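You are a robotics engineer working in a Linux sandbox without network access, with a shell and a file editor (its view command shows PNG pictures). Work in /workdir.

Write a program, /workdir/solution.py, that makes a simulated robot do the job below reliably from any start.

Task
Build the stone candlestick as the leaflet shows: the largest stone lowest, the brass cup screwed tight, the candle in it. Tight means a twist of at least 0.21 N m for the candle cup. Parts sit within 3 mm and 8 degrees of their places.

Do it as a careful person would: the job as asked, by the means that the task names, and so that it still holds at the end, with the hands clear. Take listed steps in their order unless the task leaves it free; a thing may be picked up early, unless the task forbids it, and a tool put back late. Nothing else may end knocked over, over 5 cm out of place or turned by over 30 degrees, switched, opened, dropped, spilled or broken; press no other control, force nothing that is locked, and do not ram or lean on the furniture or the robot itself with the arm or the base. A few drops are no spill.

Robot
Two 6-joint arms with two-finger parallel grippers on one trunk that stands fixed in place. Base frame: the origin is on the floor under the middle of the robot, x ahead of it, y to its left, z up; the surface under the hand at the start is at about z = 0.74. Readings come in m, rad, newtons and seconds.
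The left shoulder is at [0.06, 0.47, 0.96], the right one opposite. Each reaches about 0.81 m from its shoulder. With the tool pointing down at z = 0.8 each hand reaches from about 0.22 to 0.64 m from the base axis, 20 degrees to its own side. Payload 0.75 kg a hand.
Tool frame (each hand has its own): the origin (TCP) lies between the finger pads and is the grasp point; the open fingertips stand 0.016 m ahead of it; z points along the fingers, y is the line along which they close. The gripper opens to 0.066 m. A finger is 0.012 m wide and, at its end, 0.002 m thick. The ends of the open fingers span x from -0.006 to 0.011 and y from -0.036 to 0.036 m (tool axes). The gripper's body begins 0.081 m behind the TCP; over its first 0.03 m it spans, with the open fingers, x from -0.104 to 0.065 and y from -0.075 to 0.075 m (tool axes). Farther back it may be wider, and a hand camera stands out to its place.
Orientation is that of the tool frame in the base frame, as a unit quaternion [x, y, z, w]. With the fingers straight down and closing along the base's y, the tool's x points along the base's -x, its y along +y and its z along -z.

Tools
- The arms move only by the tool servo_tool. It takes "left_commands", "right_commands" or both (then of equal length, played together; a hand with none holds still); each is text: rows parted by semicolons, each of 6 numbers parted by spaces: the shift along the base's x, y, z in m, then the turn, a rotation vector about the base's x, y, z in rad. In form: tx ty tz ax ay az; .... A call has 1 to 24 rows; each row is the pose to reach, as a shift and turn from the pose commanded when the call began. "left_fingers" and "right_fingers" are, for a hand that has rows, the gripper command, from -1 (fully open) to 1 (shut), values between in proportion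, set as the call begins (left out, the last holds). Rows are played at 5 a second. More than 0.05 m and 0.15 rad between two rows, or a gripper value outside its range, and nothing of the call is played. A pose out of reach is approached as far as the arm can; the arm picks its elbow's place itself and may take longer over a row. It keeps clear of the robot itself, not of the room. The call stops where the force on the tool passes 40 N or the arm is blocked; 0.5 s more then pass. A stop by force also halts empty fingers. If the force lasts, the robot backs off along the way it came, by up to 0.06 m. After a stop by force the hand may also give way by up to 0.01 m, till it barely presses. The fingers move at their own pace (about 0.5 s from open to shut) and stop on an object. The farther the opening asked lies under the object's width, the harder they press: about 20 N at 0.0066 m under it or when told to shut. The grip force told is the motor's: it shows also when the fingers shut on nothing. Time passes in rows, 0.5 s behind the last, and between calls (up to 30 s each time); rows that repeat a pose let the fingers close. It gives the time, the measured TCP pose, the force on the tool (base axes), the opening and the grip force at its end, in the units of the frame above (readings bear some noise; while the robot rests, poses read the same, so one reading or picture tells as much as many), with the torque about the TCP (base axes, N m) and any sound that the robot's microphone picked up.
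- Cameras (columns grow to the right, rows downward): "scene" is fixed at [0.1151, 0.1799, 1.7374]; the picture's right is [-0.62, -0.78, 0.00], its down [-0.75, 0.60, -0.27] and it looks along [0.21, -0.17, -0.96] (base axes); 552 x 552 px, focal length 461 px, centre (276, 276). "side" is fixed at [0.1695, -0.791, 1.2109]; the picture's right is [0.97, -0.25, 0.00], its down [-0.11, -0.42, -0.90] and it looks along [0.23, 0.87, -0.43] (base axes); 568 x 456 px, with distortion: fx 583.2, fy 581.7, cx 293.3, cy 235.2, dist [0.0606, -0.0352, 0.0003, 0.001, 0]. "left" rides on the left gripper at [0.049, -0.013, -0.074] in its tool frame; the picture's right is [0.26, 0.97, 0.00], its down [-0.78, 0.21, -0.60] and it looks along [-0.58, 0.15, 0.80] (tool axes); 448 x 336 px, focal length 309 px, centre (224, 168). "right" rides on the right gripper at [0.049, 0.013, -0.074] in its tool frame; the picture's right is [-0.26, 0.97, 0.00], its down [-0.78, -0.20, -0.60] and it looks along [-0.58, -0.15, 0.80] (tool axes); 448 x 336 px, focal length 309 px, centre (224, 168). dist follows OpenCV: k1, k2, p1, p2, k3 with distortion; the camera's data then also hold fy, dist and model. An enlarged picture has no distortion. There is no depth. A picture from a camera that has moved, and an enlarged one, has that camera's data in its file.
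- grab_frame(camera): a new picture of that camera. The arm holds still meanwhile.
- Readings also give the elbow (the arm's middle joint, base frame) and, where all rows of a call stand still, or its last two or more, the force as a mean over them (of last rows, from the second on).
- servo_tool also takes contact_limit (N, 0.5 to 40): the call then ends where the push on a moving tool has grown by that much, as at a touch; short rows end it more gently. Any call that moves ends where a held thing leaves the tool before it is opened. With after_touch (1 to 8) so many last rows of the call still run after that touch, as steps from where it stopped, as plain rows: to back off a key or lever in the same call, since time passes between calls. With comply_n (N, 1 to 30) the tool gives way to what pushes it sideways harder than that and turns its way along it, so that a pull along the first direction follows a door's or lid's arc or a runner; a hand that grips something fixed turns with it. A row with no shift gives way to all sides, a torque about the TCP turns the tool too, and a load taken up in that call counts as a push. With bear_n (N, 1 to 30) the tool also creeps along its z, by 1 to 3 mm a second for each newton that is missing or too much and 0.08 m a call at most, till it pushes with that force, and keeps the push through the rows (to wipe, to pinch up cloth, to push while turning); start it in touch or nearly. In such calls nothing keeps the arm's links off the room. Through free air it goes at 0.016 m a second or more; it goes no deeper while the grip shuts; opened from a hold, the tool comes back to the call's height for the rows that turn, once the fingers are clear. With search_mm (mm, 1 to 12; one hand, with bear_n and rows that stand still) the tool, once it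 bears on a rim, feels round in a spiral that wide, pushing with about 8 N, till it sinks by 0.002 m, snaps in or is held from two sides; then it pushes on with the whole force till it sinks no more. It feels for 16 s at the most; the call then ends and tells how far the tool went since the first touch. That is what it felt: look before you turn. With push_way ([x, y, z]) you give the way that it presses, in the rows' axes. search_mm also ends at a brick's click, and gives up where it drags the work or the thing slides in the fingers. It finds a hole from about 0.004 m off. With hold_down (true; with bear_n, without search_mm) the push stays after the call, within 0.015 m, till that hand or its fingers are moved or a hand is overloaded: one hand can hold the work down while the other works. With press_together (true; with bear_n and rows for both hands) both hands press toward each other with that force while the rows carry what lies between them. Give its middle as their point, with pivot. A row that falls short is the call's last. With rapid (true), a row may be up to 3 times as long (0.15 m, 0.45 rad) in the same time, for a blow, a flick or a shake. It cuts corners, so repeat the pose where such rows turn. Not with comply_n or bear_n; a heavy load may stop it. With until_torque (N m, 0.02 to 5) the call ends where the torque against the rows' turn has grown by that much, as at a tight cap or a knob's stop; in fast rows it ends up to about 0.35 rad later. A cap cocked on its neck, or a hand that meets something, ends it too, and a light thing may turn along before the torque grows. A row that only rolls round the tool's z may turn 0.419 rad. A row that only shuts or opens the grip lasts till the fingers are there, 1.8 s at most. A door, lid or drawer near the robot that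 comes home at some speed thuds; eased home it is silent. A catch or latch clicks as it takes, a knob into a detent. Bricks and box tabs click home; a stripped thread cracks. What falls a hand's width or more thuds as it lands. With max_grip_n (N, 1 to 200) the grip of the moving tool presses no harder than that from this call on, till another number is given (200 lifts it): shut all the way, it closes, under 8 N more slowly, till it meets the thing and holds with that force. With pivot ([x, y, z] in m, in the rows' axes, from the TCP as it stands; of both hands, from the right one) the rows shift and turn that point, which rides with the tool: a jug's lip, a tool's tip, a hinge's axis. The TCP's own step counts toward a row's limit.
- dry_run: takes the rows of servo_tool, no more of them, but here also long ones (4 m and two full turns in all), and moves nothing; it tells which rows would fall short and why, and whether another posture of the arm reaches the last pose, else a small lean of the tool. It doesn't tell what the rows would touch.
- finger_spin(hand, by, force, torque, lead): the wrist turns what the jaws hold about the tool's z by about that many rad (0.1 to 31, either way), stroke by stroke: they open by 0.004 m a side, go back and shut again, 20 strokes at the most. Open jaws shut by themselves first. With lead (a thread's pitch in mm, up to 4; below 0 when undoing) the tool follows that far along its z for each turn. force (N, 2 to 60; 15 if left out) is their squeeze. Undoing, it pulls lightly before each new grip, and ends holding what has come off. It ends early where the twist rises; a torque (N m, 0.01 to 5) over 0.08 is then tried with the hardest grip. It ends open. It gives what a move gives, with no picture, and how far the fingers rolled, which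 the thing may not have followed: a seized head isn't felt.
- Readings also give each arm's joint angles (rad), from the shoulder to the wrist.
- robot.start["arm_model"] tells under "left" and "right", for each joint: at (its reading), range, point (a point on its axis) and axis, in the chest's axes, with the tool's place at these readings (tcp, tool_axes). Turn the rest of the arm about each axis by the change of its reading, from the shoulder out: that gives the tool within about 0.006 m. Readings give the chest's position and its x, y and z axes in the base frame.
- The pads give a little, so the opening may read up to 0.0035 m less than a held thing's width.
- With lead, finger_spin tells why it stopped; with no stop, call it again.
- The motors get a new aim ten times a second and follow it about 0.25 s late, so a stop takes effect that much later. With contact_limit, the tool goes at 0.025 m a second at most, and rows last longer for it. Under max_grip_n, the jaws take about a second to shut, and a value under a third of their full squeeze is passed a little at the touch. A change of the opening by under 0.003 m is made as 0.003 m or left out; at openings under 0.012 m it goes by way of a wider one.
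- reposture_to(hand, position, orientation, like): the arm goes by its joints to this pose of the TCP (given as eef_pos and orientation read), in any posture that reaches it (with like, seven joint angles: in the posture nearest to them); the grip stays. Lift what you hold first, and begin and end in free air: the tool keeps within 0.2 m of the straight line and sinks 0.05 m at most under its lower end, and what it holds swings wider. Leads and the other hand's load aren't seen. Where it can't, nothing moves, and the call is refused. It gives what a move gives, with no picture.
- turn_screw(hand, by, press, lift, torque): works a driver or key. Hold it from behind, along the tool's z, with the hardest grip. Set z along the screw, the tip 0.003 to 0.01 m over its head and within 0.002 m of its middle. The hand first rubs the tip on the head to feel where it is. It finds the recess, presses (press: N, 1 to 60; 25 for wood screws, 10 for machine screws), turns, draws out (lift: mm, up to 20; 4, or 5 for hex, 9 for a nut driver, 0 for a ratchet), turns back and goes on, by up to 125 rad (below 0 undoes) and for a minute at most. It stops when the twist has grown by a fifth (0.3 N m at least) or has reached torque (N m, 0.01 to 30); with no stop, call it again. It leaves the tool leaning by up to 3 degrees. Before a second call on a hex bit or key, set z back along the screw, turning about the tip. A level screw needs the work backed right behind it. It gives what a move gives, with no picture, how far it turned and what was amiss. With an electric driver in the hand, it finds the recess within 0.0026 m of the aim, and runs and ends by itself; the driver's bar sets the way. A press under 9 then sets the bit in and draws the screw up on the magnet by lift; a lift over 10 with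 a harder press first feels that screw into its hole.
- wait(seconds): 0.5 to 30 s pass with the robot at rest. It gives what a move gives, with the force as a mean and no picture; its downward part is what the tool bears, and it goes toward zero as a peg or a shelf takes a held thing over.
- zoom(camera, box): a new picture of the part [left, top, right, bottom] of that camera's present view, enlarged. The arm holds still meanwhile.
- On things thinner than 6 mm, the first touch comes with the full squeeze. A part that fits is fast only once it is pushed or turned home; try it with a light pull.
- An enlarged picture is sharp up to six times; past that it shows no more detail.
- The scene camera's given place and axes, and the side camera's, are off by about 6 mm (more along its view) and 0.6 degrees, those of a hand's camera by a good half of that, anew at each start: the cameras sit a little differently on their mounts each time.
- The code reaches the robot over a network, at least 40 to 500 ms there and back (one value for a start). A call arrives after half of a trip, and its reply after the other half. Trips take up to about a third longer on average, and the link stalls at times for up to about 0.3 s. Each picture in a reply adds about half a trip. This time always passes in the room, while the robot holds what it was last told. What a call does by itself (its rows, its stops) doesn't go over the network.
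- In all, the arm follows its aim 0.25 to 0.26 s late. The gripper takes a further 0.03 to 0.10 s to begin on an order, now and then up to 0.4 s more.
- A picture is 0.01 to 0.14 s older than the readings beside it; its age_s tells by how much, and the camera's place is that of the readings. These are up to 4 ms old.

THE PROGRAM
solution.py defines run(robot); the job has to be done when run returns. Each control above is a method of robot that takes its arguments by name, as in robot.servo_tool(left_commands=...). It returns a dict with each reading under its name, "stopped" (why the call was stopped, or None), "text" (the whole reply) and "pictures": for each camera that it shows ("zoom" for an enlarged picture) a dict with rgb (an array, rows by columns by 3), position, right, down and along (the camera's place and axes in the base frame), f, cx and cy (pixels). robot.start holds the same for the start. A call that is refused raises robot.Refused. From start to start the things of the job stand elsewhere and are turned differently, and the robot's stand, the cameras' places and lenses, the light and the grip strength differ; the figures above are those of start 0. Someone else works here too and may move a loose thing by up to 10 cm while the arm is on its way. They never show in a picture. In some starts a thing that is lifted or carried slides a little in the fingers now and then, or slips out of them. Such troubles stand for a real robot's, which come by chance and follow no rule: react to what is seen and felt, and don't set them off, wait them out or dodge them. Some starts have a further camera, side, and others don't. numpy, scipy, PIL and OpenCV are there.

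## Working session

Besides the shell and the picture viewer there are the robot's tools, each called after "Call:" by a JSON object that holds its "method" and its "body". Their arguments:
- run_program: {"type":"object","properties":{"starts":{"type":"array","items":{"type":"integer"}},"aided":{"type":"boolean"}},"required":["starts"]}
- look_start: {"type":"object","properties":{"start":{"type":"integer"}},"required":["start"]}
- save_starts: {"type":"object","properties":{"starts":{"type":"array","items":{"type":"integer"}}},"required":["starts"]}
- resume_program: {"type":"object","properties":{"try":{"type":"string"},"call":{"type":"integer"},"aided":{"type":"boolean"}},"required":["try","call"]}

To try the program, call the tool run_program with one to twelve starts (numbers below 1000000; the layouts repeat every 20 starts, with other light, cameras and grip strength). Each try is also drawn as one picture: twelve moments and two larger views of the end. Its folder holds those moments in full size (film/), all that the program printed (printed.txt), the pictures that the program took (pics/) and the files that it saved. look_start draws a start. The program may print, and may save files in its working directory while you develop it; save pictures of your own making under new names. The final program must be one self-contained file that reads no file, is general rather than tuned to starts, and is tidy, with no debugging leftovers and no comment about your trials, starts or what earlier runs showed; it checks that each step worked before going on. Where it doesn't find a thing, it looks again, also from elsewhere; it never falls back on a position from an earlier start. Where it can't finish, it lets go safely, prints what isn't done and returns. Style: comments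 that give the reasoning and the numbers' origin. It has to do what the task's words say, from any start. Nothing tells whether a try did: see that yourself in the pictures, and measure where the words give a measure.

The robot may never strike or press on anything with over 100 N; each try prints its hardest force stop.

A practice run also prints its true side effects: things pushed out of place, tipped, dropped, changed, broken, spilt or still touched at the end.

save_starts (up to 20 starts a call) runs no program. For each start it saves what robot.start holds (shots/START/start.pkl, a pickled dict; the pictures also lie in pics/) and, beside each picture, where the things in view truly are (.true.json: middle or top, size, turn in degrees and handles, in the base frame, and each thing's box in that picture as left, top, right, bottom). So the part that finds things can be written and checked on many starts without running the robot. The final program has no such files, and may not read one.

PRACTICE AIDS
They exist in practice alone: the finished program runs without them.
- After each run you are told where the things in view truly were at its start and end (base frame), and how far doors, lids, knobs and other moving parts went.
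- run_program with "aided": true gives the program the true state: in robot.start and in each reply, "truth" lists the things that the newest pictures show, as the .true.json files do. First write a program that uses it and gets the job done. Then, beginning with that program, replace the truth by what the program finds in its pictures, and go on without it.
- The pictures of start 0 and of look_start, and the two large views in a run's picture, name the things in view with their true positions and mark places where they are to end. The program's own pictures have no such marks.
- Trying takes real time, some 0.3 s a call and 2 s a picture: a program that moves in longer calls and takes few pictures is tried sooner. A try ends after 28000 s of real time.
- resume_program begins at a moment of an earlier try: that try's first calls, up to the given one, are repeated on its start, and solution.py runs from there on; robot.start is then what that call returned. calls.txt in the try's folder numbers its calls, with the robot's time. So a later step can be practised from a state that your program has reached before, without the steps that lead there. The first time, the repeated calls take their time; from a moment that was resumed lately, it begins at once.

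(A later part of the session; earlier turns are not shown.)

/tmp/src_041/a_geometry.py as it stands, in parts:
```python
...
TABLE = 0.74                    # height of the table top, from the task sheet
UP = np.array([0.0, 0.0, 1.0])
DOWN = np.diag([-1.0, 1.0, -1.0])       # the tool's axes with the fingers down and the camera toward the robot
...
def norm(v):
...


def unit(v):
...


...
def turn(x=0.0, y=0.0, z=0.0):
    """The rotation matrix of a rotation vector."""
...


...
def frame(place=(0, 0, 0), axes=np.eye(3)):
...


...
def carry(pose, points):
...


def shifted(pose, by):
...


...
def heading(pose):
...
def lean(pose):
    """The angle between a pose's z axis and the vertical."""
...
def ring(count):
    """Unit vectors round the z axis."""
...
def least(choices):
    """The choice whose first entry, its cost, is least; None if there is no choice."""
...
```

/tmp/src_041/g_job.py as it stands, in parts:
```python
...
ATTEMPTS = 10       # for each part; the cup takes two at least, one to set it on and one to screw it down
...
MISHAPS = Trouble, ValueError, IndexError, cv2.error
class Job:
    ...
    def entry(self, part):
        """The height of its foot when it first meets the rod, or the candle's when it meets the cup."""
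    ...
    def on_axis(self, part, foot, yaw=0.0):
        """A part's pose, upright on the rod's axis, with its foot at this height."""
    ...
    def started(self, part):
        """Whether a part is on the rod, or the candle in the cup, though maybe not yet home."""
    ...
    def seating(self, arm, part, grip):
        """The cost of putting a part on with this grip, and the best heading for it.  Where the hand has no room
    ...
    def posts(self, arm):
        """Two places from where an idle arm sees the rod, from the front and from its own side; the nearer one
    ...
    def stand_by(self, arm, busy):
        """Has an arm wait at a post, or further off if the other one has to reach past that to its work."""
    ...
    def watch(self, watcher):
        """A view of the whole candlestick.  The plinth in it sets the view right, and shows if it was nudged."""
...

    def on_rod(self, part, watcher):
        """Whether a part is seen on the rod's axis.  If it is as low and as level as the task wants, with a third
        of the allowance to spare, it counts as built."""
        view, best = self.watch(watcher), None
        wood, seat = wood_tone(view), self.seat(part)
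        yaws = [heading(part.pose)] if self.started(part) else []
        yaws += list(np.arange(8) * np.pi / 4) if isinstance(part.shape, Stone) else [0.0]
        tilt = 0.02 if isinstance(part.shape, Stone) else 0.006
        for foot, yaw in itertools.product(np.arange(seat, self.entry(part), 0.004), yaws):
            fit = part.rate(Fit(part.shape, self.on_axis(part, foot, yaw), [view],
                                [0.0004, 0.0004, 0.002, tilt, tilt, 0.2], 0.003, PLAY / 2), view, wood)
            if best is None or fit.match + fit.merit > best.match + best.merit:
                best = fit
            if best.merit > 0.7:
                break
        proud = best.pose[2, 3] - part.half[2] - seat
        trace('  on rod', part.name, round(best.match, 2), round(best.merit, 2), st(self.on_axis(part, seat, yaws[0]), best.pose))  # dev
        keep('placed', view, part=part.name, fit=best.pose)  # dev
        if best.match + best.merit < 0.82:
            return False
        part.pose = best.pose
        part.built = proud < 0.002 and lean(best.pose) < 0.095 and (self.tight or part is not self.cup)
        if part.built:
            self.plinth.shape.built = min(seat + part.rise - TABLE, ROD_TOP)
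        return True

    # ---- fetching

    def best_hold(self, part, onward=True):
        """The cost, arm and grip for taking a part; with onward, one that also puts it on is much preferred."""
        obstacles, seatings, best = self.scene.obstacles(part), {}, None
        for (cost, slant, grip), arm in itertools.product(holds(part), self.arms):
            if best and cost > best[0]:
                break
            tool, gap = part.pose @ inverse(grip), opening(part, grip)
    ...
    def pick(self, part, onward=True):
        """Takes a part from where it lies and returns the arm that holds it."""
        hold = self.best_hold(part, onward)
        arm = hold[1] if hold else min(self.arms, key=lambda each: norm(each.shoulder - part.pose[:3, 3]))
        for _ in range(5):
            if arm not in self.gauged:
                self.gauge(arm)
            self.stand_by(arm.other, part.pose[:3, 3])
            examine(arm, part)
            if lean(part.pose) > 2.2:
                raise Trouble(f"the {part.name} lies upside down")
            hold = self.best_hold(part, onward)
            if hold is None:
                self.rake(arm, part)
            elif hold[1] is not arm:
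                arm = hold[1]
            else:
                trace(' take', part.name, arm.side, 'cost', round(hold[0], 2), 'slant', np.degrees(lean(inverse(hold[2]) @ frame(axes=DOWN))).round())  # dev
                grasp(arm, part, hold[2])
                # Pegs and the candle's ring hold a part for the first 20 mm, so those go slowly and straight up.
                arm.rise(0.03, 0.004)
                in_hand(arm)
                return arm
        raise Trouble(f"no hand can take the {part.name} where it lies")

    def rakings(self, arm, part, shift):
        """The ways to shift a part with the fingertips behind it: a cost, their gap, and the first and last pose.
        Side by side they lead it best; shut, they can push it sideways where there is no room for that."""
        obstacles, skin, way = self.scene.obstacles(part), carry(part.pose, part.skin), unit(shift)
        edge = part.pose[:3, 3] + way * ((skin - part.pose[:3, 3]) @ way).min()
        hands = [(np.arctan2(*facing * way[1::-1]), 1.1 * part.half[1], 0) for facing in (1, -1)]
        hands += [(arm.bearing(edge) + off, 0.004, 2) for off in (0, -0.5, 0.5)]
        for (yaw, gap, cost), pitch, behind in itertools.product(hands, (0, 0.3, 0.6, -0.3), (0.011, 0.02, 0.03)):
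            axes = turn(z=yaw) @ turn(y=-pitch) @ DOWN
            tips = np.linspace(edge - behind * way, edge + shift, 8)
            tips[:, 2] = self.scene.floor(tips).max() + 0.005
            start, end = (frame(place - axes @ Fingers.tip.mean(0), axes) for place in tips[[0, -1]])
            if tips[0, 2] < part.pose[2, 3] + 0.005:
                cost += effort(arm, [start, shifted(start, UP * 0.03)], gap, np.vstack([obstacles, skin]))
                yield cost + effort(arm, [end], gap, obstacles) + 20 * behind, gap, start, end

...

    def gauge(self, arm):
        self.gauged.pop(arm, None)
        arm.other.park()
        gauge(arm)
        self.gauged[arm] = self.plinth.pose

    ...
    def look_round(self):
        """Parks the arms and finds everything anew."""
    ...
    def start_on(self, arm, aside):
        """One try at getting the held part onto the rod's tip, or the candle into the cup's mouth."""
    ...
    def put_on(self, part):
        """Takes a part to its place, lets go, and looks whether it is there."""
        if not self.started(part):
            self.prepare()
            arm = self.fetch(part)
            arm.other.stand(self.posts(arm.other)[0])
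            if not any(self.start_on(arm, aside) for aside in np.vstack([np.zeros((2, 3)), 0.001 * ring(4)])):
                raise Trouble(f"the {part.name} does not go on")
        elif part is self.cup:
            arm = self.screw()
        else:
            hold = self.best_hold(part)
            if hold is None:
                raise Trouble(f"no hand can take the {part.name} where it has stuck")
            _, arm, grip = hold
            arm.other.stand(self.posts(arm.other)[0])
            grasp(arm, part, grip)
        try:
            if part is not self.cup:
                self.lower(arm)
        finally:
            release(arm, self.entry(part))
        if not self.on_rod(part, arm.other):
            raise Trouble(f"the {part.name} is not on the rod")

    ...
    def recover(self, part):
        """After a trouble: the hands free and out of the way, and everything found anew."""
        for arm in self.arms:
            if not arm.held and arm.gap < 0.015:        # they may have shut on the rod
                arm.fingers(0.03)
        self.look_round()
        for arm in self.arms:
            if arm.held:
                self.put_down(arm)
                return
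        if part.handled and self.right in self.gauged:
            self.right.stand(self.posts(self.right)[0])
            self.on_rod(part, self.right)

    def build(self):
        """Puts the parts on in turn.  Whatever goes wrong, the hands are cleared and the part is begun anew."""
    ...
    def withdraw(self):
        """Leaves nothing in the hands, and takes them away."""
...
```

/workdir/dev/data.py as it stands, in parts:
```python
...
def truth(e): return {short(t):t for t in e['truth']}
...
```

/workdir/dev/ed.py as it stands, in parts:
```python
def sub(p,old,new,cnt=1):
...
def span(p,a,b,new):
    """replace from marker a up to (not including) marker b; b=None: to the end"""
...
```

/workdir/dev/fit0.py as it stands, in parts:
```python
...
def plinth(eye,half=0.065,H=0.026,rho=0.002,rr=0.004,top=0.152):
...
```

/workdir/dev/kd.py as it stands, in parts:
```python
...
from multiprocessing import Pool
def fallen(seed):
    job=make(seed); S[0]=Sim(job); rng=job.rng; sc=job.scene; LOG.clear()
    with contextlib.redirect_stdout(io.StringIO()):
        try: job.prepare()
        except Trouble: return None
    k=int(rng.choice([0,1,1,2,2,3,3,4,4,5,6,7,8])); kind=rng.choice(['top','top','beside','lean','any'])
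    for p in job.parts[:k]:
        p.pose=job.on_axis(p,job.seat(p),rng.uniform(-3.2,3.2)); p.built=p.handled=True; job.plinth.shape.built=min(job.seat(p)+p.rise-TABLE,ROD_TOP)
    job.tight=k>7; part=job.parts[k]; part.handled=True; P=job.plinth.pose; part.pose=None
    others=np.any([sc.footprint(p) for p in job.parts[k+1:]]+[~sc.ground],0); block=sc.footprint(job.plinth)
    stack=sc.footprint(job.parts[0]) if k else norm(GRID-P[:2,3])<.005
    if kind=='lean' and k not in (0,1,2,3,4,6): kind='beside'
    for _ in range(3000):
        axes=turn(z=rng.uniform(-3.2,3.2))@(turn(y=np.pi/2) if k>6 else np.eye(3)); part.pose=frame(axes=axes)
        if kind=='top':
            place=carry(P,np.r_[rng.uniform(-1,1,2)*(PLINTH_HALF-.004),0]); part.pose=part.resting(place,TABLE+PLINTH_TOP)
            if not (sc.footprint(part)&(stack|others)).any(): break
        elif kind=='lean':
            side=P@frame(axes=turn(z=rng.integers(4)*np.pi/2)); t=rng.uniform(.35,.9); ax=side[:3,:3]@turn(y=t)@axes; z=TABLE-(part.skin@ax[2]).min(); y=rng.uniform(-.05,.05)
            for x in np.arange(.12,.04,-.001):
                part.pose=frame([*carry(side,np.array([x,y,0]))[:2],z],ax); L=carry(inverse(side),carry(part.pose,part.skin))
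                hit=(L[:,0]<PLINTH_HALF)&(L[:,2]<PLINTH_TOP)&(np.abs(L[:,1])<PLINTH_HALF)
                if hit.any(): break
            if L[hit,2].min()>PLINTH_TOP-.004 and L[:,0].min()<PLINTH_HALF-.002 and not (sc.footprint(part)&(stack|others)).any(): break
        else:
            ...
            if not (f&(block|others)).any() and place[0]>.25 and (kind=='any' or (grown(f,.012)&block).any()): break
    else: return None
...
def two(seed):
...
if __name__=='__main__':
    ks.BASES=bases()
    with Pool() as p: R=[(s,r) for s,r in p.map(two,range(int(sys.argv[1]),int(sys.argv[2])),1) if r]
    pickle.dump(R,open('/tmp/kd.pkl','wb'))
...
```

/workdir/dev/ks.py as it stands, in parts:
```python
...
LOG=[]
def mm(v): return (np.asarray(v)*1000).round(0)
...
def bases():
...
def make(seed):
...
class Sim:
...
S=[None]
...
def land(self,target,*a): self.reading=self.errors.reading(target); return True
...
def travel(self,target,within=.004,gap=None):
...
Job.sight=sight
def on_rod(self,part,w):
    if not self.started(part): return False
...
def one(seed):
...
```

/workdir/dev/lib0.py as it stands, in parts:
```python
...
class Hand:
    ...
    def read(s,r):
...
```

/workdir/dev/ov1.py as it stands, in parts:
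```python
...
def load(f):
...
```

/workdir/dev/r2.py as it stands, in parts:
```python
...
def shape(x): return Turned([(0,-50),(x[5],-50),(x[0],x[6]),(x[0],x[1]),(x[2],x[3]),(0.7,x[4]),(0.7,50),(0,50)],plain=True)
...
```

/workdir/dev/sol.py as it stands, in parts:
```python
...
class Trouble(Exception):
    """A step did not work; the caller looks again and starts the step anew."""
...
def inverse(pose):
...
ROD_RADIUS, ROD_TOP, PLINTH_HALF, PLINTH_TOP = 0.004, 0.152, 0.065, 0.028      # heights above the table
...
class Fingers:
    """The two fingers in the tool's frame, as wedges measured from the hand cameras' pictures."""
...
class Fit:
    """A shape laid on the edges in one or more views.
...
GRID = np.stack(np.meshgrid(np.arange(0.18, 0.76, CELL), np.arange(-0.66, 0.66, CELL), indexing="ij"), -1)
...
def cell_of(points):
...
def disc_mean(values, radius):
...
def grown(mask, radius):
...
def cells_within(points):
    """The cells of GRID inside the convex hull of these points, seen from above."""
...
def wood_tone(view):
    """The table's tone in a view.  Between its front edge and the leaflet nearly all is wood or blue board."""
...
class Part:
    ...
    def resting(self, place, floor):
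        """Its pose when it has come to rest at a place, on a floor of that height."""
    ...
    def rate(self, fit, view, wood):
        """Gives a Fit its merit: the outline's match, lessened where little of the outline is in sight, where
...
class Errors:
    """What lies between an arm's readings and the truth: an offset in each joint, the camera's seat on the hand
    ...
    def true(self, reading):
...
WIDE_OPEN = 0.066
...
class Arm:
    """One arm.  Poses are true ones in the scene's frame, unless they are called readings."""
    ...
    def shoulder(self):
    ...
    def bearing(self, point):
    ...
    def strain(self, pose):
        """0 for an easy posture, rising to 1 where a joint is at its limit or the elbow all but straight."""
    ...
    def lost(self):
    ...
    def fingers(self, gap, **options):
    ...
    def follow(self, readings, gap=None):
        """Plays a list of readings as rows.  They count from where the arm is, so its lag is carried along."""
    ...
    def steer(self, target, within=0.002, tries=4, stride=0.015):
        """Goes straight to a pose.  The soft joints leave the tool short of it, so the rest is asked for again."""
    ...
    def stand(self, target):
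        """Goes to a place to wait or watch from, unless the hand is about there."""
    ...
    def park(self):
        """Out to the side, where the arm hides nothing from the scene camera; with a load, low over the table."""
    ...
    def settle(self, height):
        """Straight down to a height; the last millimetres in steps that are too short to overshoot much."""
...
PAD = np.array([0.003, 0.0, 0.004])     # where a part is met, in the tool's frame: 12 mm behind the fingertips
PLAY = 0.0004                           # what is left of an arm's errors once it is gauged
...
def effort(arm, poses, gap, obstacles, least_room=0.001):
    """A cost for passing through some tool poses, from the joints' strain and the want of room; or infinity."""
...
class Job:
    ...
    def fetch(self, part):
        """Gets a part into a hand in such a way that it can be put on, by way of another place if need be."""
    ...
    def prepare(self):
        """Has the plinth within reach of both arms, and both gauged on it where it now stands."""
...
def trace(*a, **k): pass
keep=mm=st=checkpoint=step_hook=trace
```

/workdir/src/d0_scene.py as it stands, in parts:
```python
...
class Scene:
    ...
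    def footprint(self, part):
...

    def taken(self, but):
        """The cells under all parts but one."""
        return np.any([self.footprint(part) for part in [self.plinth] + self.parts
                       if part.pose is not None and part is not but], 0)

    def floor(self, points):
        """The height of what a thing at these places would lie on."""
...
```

```bash
cd /workdir/dev; pkill -f kd.py; export OMP_NUM_THREADS=1 OPENBLAS_NUM_THREADS=1
cat > kp.py <<'E'
"""cache prepared layouts for kd.py"""
from ks import *
import ks, io, contextlib
from multiprocessing import Pool
def prep(seed):
    job=make(seed); S[0]=Sim(job); sc=job.scene
    try: job.prepare()
    except Trouble: return None
    return dict(start=job.robot.start,maps=(sc.boards,sc.ground,sc.clutter),poses=[p.pose for p in [sc.plinth]+sc.parts],err=[a.errors.values for a in job.arms])
if __name__=='__main__':
    ks.BASES=bases()
    with Pool() as p: R=[r for r in p.map(prep,range(30),1) if r]
    pickle.dump(R,open('prepared.pkl','wb')); print(len(R))
E
time timeout 400 python3 kp.py
python3 - <<'E'
s=open('kd.py').read()
a=s.index('    job=make(seed)'); b=s.index('    k=int(rng')
s=s[:a]+'''    d=PREP[seed%len(PREP)]
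    class R: start=d['start']; Refused=KeyError
    job=Job(R()); S[0]=Sim(job); rng=job.rng=np.random.default_rng(seed); sc=job.scene; sc.boards,sc.ground,sc.clutter=d['maps']; job.off=np.zeros(2)
    for p,q in zip([sc.plinth]+sc.parts,d['poses']): p.pose=q
    for a,v in zip(job.arms,d['err']): a.errors=Errors(a.chain,a.errors.told_mount,v); job.gauged[a]=sc.plinth.pose
'''+s[b:]
s=s.replace("def fallen(seed):","PREP=pickle.load(open('/workdir/dev/prepared.pkl','rb'))\ndef fallen(seed):").replace("    ks.BASES=bases()\n","")
open('kd.py','w').write(s)
E
timeout 150 python3 - <<'E'
import cProfile,pstats
from kd import *
pr=cProfile.Profile(); pr.enable()
for s in range(6):
    t=time.time(); _,r=two(s); print(s,r and (r['ok'],r['part'],r['kind'],r['rake'],round(r['t'],1)),round(time.time()-t,1),flush=True)
pr.disable(); pstats.Stats(pr).sort_stats('cumtime').print_stats(16)
E
```

```text
30
0 (True, 'cup', 'beside', 0, 1.6) 1.7
1 (True, 'tan stone', np.str_('beside'), 0, 2.2) 2.3
2 (True, 'drip dish', np.str_('top'), 0, 3.2) 3.2
3 (True, 'drip dish', np.str_('top'), 0, 5.0) 5.1
4 (True, 'collar', np.str_('any'), 0, 1.7) 1.7
5 (True, 'black stone', np.str_('any'), 0, 3.3) 3.3
         3482343 function calls (3471236 primitive calls) in 17.290 seconds

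   Ordered by: cumulative time
   List reduced from 277 to 16 due to restriction <16>

   ncalls  tottime  percall  cumtime  percall filename:lineno(function)
        6    0.001    0.000   17.289    2.882 /workdir/dev/kd.py:36(two)
        6    0.000    0.000   15.637    2.606 /workdir/dev/sol.py:1665(fetch)
        6    0.001    0.000   15.498    2.583 /workdir/dev/sol.py:1541(pick)
       12    0.088    0.007   11.999    1.000 /workdir/dev/sol.py:1517(best_hold)
     5909    3.286    0.001    8.836    0.001 /workdir/dev/sol.py:912(room)
     2112    0.017    0.000    8.802    0.004 /workdir/dev/sol.py:1232(effort)
19307/13082    0.034    0.000    7.633    0.001 {built-in method builtins.min}
     4895    0.016    0.000    6.431    0.001 /workdir/dev/sol.py:1235(<genexpr>)
     8371    0.084    0.000    4.096    0.000 /workdir/dev/sol.py:899(strain)
       36    0.006    0.000    3.342    0.093 /workdir/dev/ks.py:62(travel)
     8768    0.111    0.000    3.333    0.000 /workdir/dev/sol.py:828(reading)
    56139    0.115    0.000    2.994    0.000 /workdir/dev/sol.py:31(norm)
    24445    0.774    0.000    2.793    0.000 /workdir/dev/sol.py:788(pose)
   201625    0.358    0.000    2.658    0.000 /workdir/dev/sol.py:43(turn)
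       36    0.007    0.000    2.567    0.071 /workdir/dev/sol.py:997(travel)


real	3m19.824s
user	6m19.398s
sys	0m1.796s
```

```bash
cd /workdir/dev; export OMP_NUM_THREADS=1 OPENBLAS_NUM_THREADS=1; time timeout 560 python3 kd.py 0 160 v
```

```text
top stone 35/36 raked 1 maxt 13 touch 0
top other 14/16 raked 1 maxt 6 touch 0
lean stone 26/27 raked 1 maxt 15 touch 0
lean other 2/2 raked 0 maxt 2 touch 0
beside stone 15/16 raked 3 maxt 7 touch 0
beside other 16/21 raked 2 maxt 8 touch 0
any stone 26/26 raked 1 maxt 10 touch 0
any other 16/16 raked 1 maxt 11 touch 1
26 cup beside [-91.   2.] rake 0 down 0 no hand can take the cup
32 cup top [-18.  49.] rake 0 down 0 no hand can take the cup
39 candle beside [-75.  66.] rake 0 down 0 no hand can take the can
57 grey stone lean [80. 38.] rake 0 down 0 no hand can take the gre
80 cup beside [-94.  -3.] rake 0 down 0 no hand can take the cup
89 cup beside [-90.  -1.] rake 0 down 0 no hand can take the cup
113 red stone top [61. -2.] rake 0 down 0 no hand can take the red
136 candle top [-67. -13.] rake 0 down 0 no hand can take the can
139 tan stone beside [-79. -62.] rake 0 down 0 no hand can take the tan
151 collar beside [-21. -88.] rake 0 down 0 no hand can take the col
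real	4m1.345s
user	7m47.394s
sys	0m2.608s
```

View /tmp/a.png

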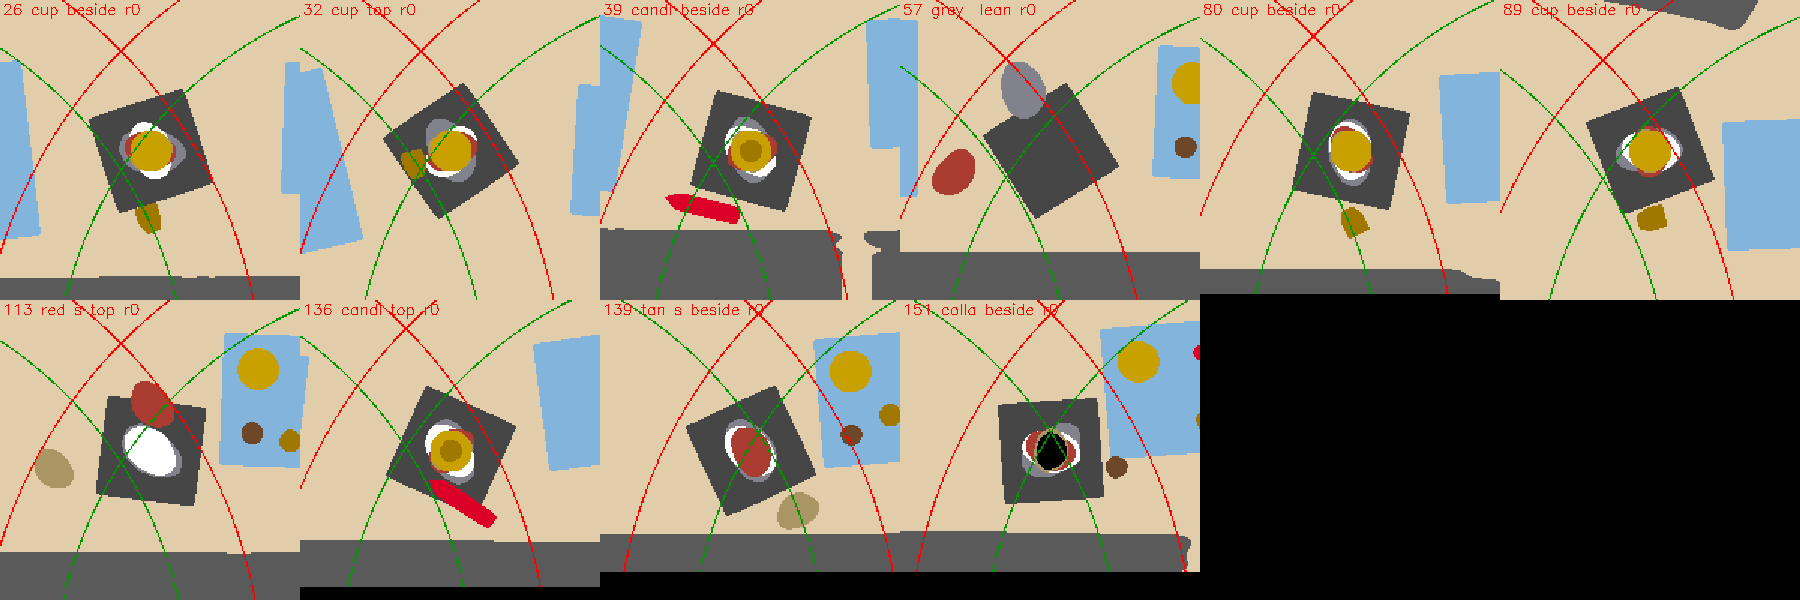

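```bash
cd /workdir
cat > /tmp/e1.py <<'E'
import sys; sys.path.insert(0,'/workdir/dev')
from ed import *
sub('d0_scene.py','''    def taken(self, but):
        """The cells under all parts but one."""
        return np.any([self.footprint(part) for part in [self.plinth] + self.parts
                       if part.pose is not None and part is not but], 0)
''','''    def taken(self, *without):
        """The cells under the rod and under all things but these."""
        prints = [self.footprint(part) for part in [self.plinth] + self.parts
                  if part.pose is not None and part not in without]
        return np.any(prints + [norm(GRID - self.plinth.pose[:2, 3]) < ROD_RADIUS], 0)
''')
span('g_job.py','    def on_rod(self, part, watcher):','    # ---- fetching','''    def seen_on_rod(self, part, watcher):
        """The pose in which a part is seen on the rod's axis, or None."""
        view, best = self.watch(watcher), None
        wood, seat = wood_tone(view), self.seat(part)
        yaws = [heading(part.pose)] if self.started(part) else []
        yaws += list(np.arange(8) * np.pi / 4) if isinstance(part.shape, Stone) else [0.0]
        tilt = 0.02 if isinstance(part.shape, Stone) else 0.006
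        for foot, yaw in itertools.product(np.arange(seat, self.entry(part), 0.004), yaws):
            fit = part.rate(Fit(part.shape, self.on_axis(part, foot, yaw), [view],
                                [0.0004, 0.0004, 0.002, tilt, tilt, 0.2], 0.003, PLAY / 2), view, wood)
            if best is None or fit.match + fit.merit > best.match + best.merit:
                best = fit
            if best.merit > 0.7:
                break
        trace('  on rod', part.name, round(best.match, 2), round(best.merit, 2), st(self.on_axis(part, seat, yaws[0]), best.pose))  # dev
        keep('placed', view, part=part.name, fit=best.pose)  # dev
        return best.pose if best.match + best.merit > 0.82 else None

    def on_rod(self, part, watcher, posts):
        """Whether a part is seen on the rod from all of these posts.  If it is as low and as level as the task
        wants, with a third of the allowance to spare, it counts as built."""
        for post in posts:
            watcher.stand(post)
            pose = self.seen_on_rod(part, watcher)
            if pose is None:
                return False
        part.pose, proud = pose, pose[2, 3] - part.half[2] - self.seat(part)
        part.built = proud < 0.002 and lean(pose) < 0.095 and (self.tight or part is not self.cup)
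        if part.built:
            self.plinth.shape.built = min(self.seat(part) + part.rise - TABLE, ROD_TOP)
        return True

''')
sub('g_job.py','''        if not self.on_rod(part, arm.other):''','''        if not self.on_rod(part, arm.other, [arm.other.pose]):''')
sub('g_job.py','''        if part.handled and self.right in self.gauged:
            self.right.stand(self.posts(self.right)[0])
            self.on_rod(part, self.right)
''','''        # A part that has fallen behind the rod may seem to be on it from one side, but not from two.
        if part.handled and self.right in self.gauged:
            self.on_rod(part, self.right, self.posts(self.right))
''')
sub('g_job.py','''            if hold is None:
                self.rake(arm, part)
            elif hold[1] is not arm:''','''            if hold is None:
                arm = arm if self.rake(arm, part) else arm.other
            elif hold[1] is not arm:''')
span('g_job.py','    def rakings(self, arm, part, shift):','    def gauge(self, arm):','''    def raking(self, arm, part, shift):
        """The best way to shift a part with the fingertips behind it: a cost, their gap, and the first and last
        pose.  Side by side they lead it best.  Where there is no room for that they are shut, and can then push
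        sideways, with the hand leaning away from the rod."""
        obstacles, skin, way = self.scene.obstacles(part), carry(part.pose, part.skin), unit(shift)
        edge, best = part.pose[:3, 3] + way * ((skin - part.pose[:3, 3]) @ way).min(), (np.inf,)
        hands = [(0, np.arctan2(*facing * way[1::-1]), 0, 1.1 * part.half[1]) for facing in (1, -1)]
        hands += sorted((2 + abs(off) + 2 * abs(roll), arm.bearing(edge) + off, roll, 0.004)
                        for off in (0, -0.5, 0.5, -1.1, 1.1) for roll in (0, -0.4, 0.4))
        for (cost, yaw, roll, gap), pitch, behind in itertools.product(hands, (0, 0.3, 0.6, -0.3), (0.011, 0.02, 0.03)):
            tips = np.linspace(edge - behind * way, edge + shift, 9)
            tips[:, 2] = self.scene.floor(tips).max() + 0.005
            cost += 20 * behind
            if cost < best[0] and tips[0, 2] < part.pose[2, 3] + 0.005:
                axes = turn(z=yaw) @ turn(y=-pitch) @ turn(x=roll) @ DOWN
                start, middle, end = (frame(place - axes @ Fingers.tip.mean(0), axes) for place in tips[::4])
                cost += effort(arm, [start, shifted(start, UP * 0.03)], gap, np.vstack([obstacles, skin]))
                if cost < best[0]:
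                    best = least([best, (cost + effort(arm, [middle, end], gap, obstacles), gap, start, end)])
        return best

    def rake(self, arm, part):
        """Pushes a part that no hand can take to where that is easier, and tells whether there was a way to.  It
        may be pushed over the plinth's top, off it, and along its sides, but not against it."""
        def sunk(by):       # how much of the part would be in the plinth's block; the boards are lower than 10 mm
            return np.mean(scene.floor(skin + by) > skin[:, 2] + 0.01)

        scene, lying, skin, choices = self.scene, part.pose, carry(part.pose, part.skin), []
        taken = grown(scene.taken(part, self.plinth) | ~scene.ground, 0.003) & ~grown(scene.footprint(part), 0.006)
        brink = disc_mean(~scene.ground, 0.08)
        # The longer stroke takes a stone right off the plinth, or past its corner.
        for length, way in itertools.product((0.045, 0.08), ring(16) @ self.plinth.pose[:3, :3].T):
            shift = length * way
            place = lying[:3, 3] + shift
            before, after = (norm(point[:2] - arm.shoulder[:2]) for point in (lying[:3, 3], place))
            if ((cells_within(np.vstack([skin, skin + shift])) & taken).any() or after > max(before, 0.62)
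                    or max(sunk(share * shift) for share in (0.3, 0.6, 1)) > sunk(0) + 0.02):
                continue
            cost, *stroke = self.raking(arm, part, shift)
            if np.isfinite(cost):
                # It had best end on level ground, in easy reach and away from the table's edge, and not have to
                # climb a board's edge.
                floors = scene.floor(GRID[cells_within(skin + shift)])
                part.pose = part.resting(place, np.median(floors))
                cost += (300 * floors.std() + 100 * max(floors.max() - skin[:, 2].min(), 0) + scene.random.random() / 3
                         + 10 * (abs(after - 0.45) + brink[cell_of(place)] + length)
                         + min((self.best_hold(part, onward=False) or [6])[0], 6))
                choices.append((cost, *stroke, part.pose))
                part.pose = lying
        if choices:
            cost, gap, start, end, goal = least(choices)
            trace(' rake', part.name, arm.side, round(cost, 1), mm((goal - lying)[:3, 3]), 'gap', mm(gap))  # dev
            arm.travel(shifted(start, UP * 0.04), 0.004, gap)
            arm.land(shifted(start, UP * 0.025), PAD, 0.002, 4)
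            arm.settle(start[2, 3])
            arm.steer(end, 0.006, 2, stride=0.004)
            arm.steer(shifted(arm.pose, UP * 0.04 + 0.1 * (start - end)[:3, 3]), 0.01)
            part.pose, part.handled = goal, True
        return bool(choices)

''')
E
python3 /tmp/e1.py; python3 dev/build.py; grep -n "def least" -A4 src/a_geometry.py; sed -i 's/^def on_rod(self,part,w):/def on_rod(self,part,w,posts=None):/' dev/ks.py
cd dev; export OMP_NUM_THREADS=1 OPENBLAS_NUM_THREADS=1; time timeout 500 python3 - <<'E'
from kd import *
with Pool() as p:
    for s,r in p.map(two,[26,32,39,57,80,89,113,136,139,151],1): print(s,r['ok'],r['part'],r['kind'],round(r['t']),r['why'][:30],r['bad'],[l[:70] for l in r['log'] if 'rake' in l or 'take' in l or 'down' in l])
E
```

```text
2002 lines
101:def least(choices):
102-    """The choice whose first entry, its cost, is least; None if there is no choice."""
103-    return min(choices, key=lambda choice: choice[0], default=None)
26 True cup beside 19  [] [' rake cup right 11.2 [  5. -45.   0.] gap 4.0', ' rake cup right 8.4 [  9. -80.   0.] gap 4.0', ' take cup right cost 3.49 slant 57.0']
32 True cup top 13  [] [' rake cup left 8.7 [ 74.  31. -28.] gap 4.0', ' take cup left cost 3.95 slant 57.0']
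39 True candle beside 6  [] [' rake candle left 8.6 [36. 71.  0.] gap 4.0', ' take candle left cost 2.48 slant 46.0']
57 False grey stone lean 14 no hand can take the grey ston [] []
80 False cup beside 47 no hand can take the cup where [] []
89 True cup beside 26  [] [' rake cup right 10.5 [  8. -44.   0.] gap 4.0', ' rake cup right 8.8 [-43.  68.   0.] gap 4.0', ' take cup right cost 3.34 slant 57.0']
113 False red stone top 22 no hand can take the red stone [] [' rake red stone right 14.8 [ 29.  34. -28.] gap 4.0']
136 False candle top 15 no hand can take the candle wh [] [' rake candle right 13.4 [ -8.  44. -28.] gap 4.0']
139 False tan stone beside 30 no hand can take the tan stone [] []
151 False collar beside 12 no hand can take the collar wh [] []
real	1m52.215s
user	3m21.420s
sys	0m0.492s
```

```bash
cd /workdir/dev; export OMP_NUM_THREADS=1 OPENBLAS_NUM_THREADS=1; cat > kd2.py <<'E'
from kd import *
def why(seed):
    job,part,kind=fallen(seed); sc=job.scene; out=[]
    for a in job.arms: a.park()
    with contextlib.suppress(Trouble): job.fetch(part)
    if part.pose is None: return '%d ok'%seed
    skin=carry(part.pose,part.skin); sunk=lambda by: np.mean(sc.floor(skin+by)>skin[:,2]+.01)
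    taken = grown(sc.taken(part, job.plinth) | ~sc.ground, 0.003) & ~grown(sc.footprint(part), 0.006)
    out.append('%d %s at %s rel %s lean %.0f'%(seed,part.name,mm(part.pose[:3,3]),mm((part.pose-job.plinth.pose)[:2,3]),np.degrees(lean(part.pose))))
    for arm in job.arms:
        row=[]
        for way in sorted(ring(16)@job.plinth.pose[:3,:3].T,key=lambda w:np.arctan2(w[1],w[0])):
            sh=.045*way; b,a=(norm(p[:2]-arm.shoulder[:2]) for p in (part.pose[:3,3],part.pose[:3,3]+sh))
            r='T' if (cells_within(np.vstack([skin,skin+sh]))&taken).any() else 'S' if max(sunk(s*sh) for s in (.3,.6,1))>sunk(0)+.02 else 'far' if a>max(b,.62) else '%.0f'%job.raking(arm,part,sh)[0]
            row.append('%.0f:%s'%(np.degrees(np.arctan2(way[1],way[0])),r))
        out.append('  %s %.2f '%(arm.side,b)+' '.join(row))
    return '\n'.join(out)
if __name__=='__main__':
    with Pool() as p: print('\n'.join(p.map(why,list(map(int,sys.argv[1:])),1)))
E
timeout 500 python3 kd2.py 57 80 113 136 139 151
```

```text
57 grey stone at [480. -22. 768.] rel [80. 38.] lean 31
  left 0.66 -159:S -137:S -114:S -92:far -69:far -47:far -24:far -2:far 21:far 43:inf 66:inf 88:inf 111:inf 133:inf 156:S 178:S
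  right 0.60 -159:S -137:S -114:S -92:inf -69:inf -47:inf -24:inf -2:far 21:far 43:far 66:far 88:far 111:far 133:inf 156:S 178:S
80 cup at [276. -53. 754.] rel [-94.  -3.] lean 90
  left 0.56 -158:T -136:inf -113:inf -91:inf -68:S -46:S -23:T -1:T 22:T 44:S 67:inf 89:inf 112:inf 134:inf 157:T 179:T
  right 0.48 -158:T -136:inf -113:inf -91:inf -68:S -46:S -23:T -1:T 22:T 44:S 67:inf 89:inf 112:inf 134:inf 157:T 179:T
113 red stone at [470.  -8. 750.] rel [90. 32.] lean 0
  left 0.63 -176:T -153:T -131:T -108:S -86:far -63:far -41:far -18:far 4:far 27:far 49:inf 72:inf 94:inf 117:S 139:S 162:T
  right 0.62 -176:T -153:T -131:T -108:S -86:inf -63:inf -41:far -18:far 4:far 27:far 49:far 72:far 94:far 117:S 139:S 162:T
136 candle at [285. -29. 750.] rel [-75.  31.] lean 90
  left 0.54 -170:T -148:T -125:T -103:T -80:T -58:T -35:T -13:T 10:T 32:S 55:S 77:inf 100:T 122:T 145:T 167:T
  right 0.50 -170:T -148:T -125:T -103:T -80:T -58:T -35:T -13:T 10:T 32:S 55:S 77:inf 100:T 122:T 145:T 167:T
139 tan stone at [261. -52. 749.] rel [-79. -62.] lean 0
  left 0.57 -166:T -144:T -121:T -99:T -76:inf -54:inf -31:S -9:S 14:T 36:T 59:T 81:S 104:T 126:T 149:T 171:T
  right 0.46 -166:T -144:T -121:T -99:T -76:inf -54:inf -31:S -9:S 14:T 36:T 59:T 81:S 104:T 126:T 149:T 171:T
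151 collar at [319. -88. 745.] rel [-21. -88.] lean 0
  left 0.61 -165:inf -143:far -120:far -98:far -75:far -53:far -30:far -8:far 15:S 37:S 60:T 82:T 105:S 127:S 150:S 172:inf
  right 0.47 -165:inf -143:inf -120:inf -98:inf -75:inf -53:inf -30:inf -8:inf 15:S 37:S 60:T 82:T 105:S 127:S 150:S 172:inf
```

```bash
cd /workdir/dev; export OMP_NUM_THREADS=1 OPENBLAS_NUM_THREADS=1; cat > kd3.py <<'E'
from kd import *
def why(seed):
    job,part,kind=fallen(seed); sc=job.scene; out=[]; rng=np.random.default_rng(0)
    for a in job.arms: a.park()
    with contextlib.suppress(Trouble): job.fetch(part)
    if part.pose is None: return '%d ok'%seed
    skin=carry(part.pose,part.skin); sunk=lambda by: np.mean(sc.floor(skin+by)>skin[:,2]+.01); ob=sc.obstacles(part); both=np.vstack([ob,skin])
    taken = grown(sc.taken(part, job.plinth) | ~sc.ground, 0.003) & ~grown(sc.footprint(part), 0.006)
    out.append('%d %s'%(seed,part.name))
    for arm in job.arms:
        for way in sorted(ring(16)@job.plinth.pose[:3,:3].T,key=lambda w:np.arctan2(w[1],w[0])):
            sh=.045*way; b,a=(norm(p[:2]-arm.shoulder[:2]) for p in (part.pose[:3,3],part.pose[:3,3]+sh))
            if (cells_within(np.vstack([skin,skin+sh]))&taken).any() or max(sunk(s*sh) for s in (.3,.6,1))>sunk(0)+.02 or a>max(b,.62): continue
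            edge=part.pose[:3,3]+way*((skin-part.pose[:3,3])@way).min(); good=[]; n=dict(h=0,s=0,r0=0,r1=0)
            for _ in range(500):
                off,pitch,roll,behind=rng.uniform(-2.2,2.2),rng.uniform(-.6,1.1),rng.uniform(-.9,.9),rng.uniform(.008,.035)
                tips=np.linspace(edge-behind*way,edge+sh,9); tips[:,2]=sc.floor(tips).max()+.005
                if tips[0,2]>part.pose[2,3]+.005: n['h']+=1; continue
                axes=turn(z=arm.bearing(edge)+off)@turn(y=-pitch)@turn(x=roll)@DOWN
                s,m,e=(frame(p-axes@Fingers.tip.mean(0),axes) for p in tips[::4])
                if max(arm.strain(p) for p in (s,e))>=1: n['s']+=1; continue
                if not np.isfinite(effort(arm,[s,shifted(s,UP*.03)],.004,both)): n['r0']+=1; continue
                if not np.isfinite(effort(arm,[m,e],.004,ob)): n['r1']+=1; continue
                good.append((off,pitch,roll,behind*100))
            out.append('  %s %.0f %s good %d %s'%(arm.side,np.degrees(np.arctan2(way[1],way[0])),list(n.values()),len(good),' '.join(str(np.round(g,1)) for g in good[:3])))
    return '\n'.join(out)
if __name__=='__main__':
    with Pool() as p: print('\n'.join(p.map(why,list(map(int,sys.argv[1:])),1)))
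E
timeout 550 python3 kd3.py 57 113 80 139 136
```

```text
57 grey stone
  left 43 [500, 0, 0, 0] good 0 
  left 66 [500, 0, 0, 0] good 0 
  left 88 [439, 50, 11, 0] good 0 
  left 111 [0, 456, 44, 0] good 0 
  left 133 [0, 468, 32, 0] good 0 
  right -92 [0, 370, 128, 2] good 0 
  right -69 [0, 341, 155, 4] good 0 
  right -47 [0, 325, 175, 0] good 0 
  right -24 [500, 0, 0, 0] good 0 
  right 133 [0, 325, 142, 33] good 0 
113 red stone
  left 49 [500, 0, 0, 0] good 0 
  left 72 [0, 414, 86, 0] good 0 
  left 94 [0, 407, 92, 1] good 0 
  right -86 [0, 386, 114, 0] good 0 
  right -63 [0, 359, 141, 0] good 0 
80 cup
  left -136 [104, 204, 192, 0] good 0 
  left -113 [0, 323, 170, 7] good 0 
  left -91 [0, 303, 183, 14] good 0 
  left 67 [0, 306, 192, 2] good 0 
  left 89 [0, 312, 186, 1] good 1 [-0.1  0.1  0.1  2. ]
  left 112 [44, 282, 174, 0] good 0 
  left 134 [337, 95, 68, 0] good 0 
  right -136 [114, 155, 231, 0] good 0 
  right -113 [0, 214, 277, 9] good 0 
  right -91 [0, 207, 286, 7] good 0 
  right 67 [0, 199, 286, 15] good 0 
  right 89 [0, 181, 312, 6] good 1 [-0.1 -0.  -0.2  3. ]
  right 112 [56, 163, 281, 0] good 0 
  right 134 [332, 49, 119, 0] good 0 
139 tan stone
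  left -76 [0, 300, 198, 1] good 1 [-1.7 -0.1  0.   2.1]
  left -54 [0, 340, 159, 1] good 0 
  right -76 [0, 191, 308, 1] good 0 
  right -54 [0, 197, 302, 0] good 1 [ 1.5  0.5 -0.2  3.4]
136 candle
  left 77 [0, 314, 186, 0] good 0 
  right 77 [0, 189, 310, 1] good 0 
```

```bash
cd /workdir; cat > /tmp/e2.py <<'E'
import sys; sys.path.insert(0,'/workdir/dev')
from ed import *
sub('g_job.py','''        for _ in range(5):
            if arm not in self.gauged:
                self.gauge(arm)
            self.stand_by(arm.other, part.pose[:3, 3])''','''        helpless = []
        for _ in range(6):
            if arm not in self.gauged:
                self.gauge(arm)
            self.stand_by(arm.other, part.pose[:3, 3])''')
sub('g_job.py','''                arm = arm if self.rake(arm, part) else arm.other
''','''                if not self.rake(arm, part):
                    helpless.append(arm)
                    arm = arm.other
                if arm in helpless:
                    break
''')
E
python3 /tmp/e2.py
cat > dev/x14.py <<'E'
def main(job):
    """let each part go once on its way to the rod, and see whether the build recovers"""
    import os
    rng = np.random.default_rng(int(os.getcwd().split('start')[-1]) if os.getcwd().split('start')[-1].isdigit() else int(time.time()))
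    dropped = set(p.name for p in job.parts if RESUME and p.handled and (p.built or p is next(q for q in job.parts if not q.built))); start_on = Job.start_on; recover = Job.recover; fresh = []
    def falling(self, arm, aside):
        part = arm.held
        if part.name in dropped: return start_on(self, arm, aside)
        dropped.add(part.name)
        cost, yaw = self.seating(arm, part, arm.grip)
        end = self.on_axis(part, self.entry(part) + .035, yaw) @ inverse(arm.grip)
        back = rng.uniform(.015, .13); follow = Arm.follow
        def cut(s, readings, gap=None):
            far = [norm((s.errors.true(r) @ s.grip)[:2, 3] - self.plinth.pose[:2, 3]) for r in readings]
            k = next((i for i, d in enumerate(far) if d < back), None) if s is arm else None
            if k is None: return follow(s, readings, gap)
            Arm.follow = follow; follow(s, readings[:k + 1], gap)
            trace('DROP', part.name, 'from', mm((s.pose @ s.grip)[:3, 3] - self.plinth.pose[:3, 3])); s.held = None
            s.fingers(WIDE_OPEN); fresh.append(part); raise Trouble('let go')
        Arm.follow = cut
        try: arm.travel(end, .008)
        finally: Arm.follow = follow
        return start_on(self, arm, aside)
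    def noted(self, part):
        try: recover(self, part)
        finally:
            t = SPY[0].truth.get(part.name); tp = SPY[0].truth.get('plinth')
            trace('LANDED' if fresh else 'LIES', part.name, t and (mm(np.array(t['centre']) - [*tp['centre'][:2], TABLE]), t.get('tilt')), 'seen', None if part.pose is None else (mm(part.pose[:3, 3] - self.plinth.pose[:3, 3]), np.degrees(lean(part.pose)).round())); fresh.clear()
    Job.start_on = falling; Job.recover = noted; Job.screw = None
    global ATTEMPTS; ATTEMPTS = 6
    everything = list(job.parts); job.parts = list(job.parts); job.tight = True; lost = []
    order = job.parts[:7]
    job.parts = list(order)
    while True:
        job.build()
        bad = next((p for p in job.parts if not p.built), None)
        if bad is None: break
        trace('NOT RECOVERED', bad.name); lost.append(bad.name); job.withdraw()
        if job.started(bad) or len(job.parts) < 5: break
        job.parts.remove(bad)
        with contextlib.suppress(*MISHAPS): job.look_round()
    job.withdraw(); print('lost', lost)
E
python3 dev/build.py hook x14; cd dev; export OMP_NUM_THREADS=1; timeout 200 python3 - <<'E'
from kd import *
# the place of try 426, in several cached layouts
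for seed in (0,1,2,3):
    job,part,kind=fallen(seed); sc=job.scene
    d=PREP[seed]
    for p,q in zip([sc.plinth]+sc.parts,d['poses']): p.pose=q; p.built=False
    job.plinth.pose=frame([.387,-.04,TABLE],turn(z=np.radians(-155))); job.plinth.shape.built=.074
    for p,y in zip(job.parts[:2],(101,-57)): p.pose=job.on_axis(p,job.seat(p),np.radians(y)); p.built=True
    part=job.parts[2]; part.pose=frame([.443,-.082,.7785],turn(z=np.radians(49+180*(seed%2)))); part.handled=True; LOG.clear()
    for a in job.arms: a.park()
    try: job.fetch(part); print('ok',[l[:64] for l in LOG if 'rake' in l or 'take' in l or 'down' in l])
    except Trouble as e: print(e,[l[:64] for l in LOG if 'rake' in l])
E
```

```text
2007 lines
ok [' rake red stone right 7.0 [-12. -79. -28.] gap 4.0', ' take red stone right cost 1.02 slant 9.0']
no hand can take the red stone where it lies [' rake red stone right 15.4 [ 23.  38. -28.] gap 4.0']
ok [' rake red stone right 6.5 [ 19. -78. -28.] gap 4.0', ' take red stone right cost 0.98 slant 0.0']
ok [' rake red stone right 6.7 [-12. -79. -28.] gap 4.0', ' take red stone right cost 0.98 slant 0.0']
```

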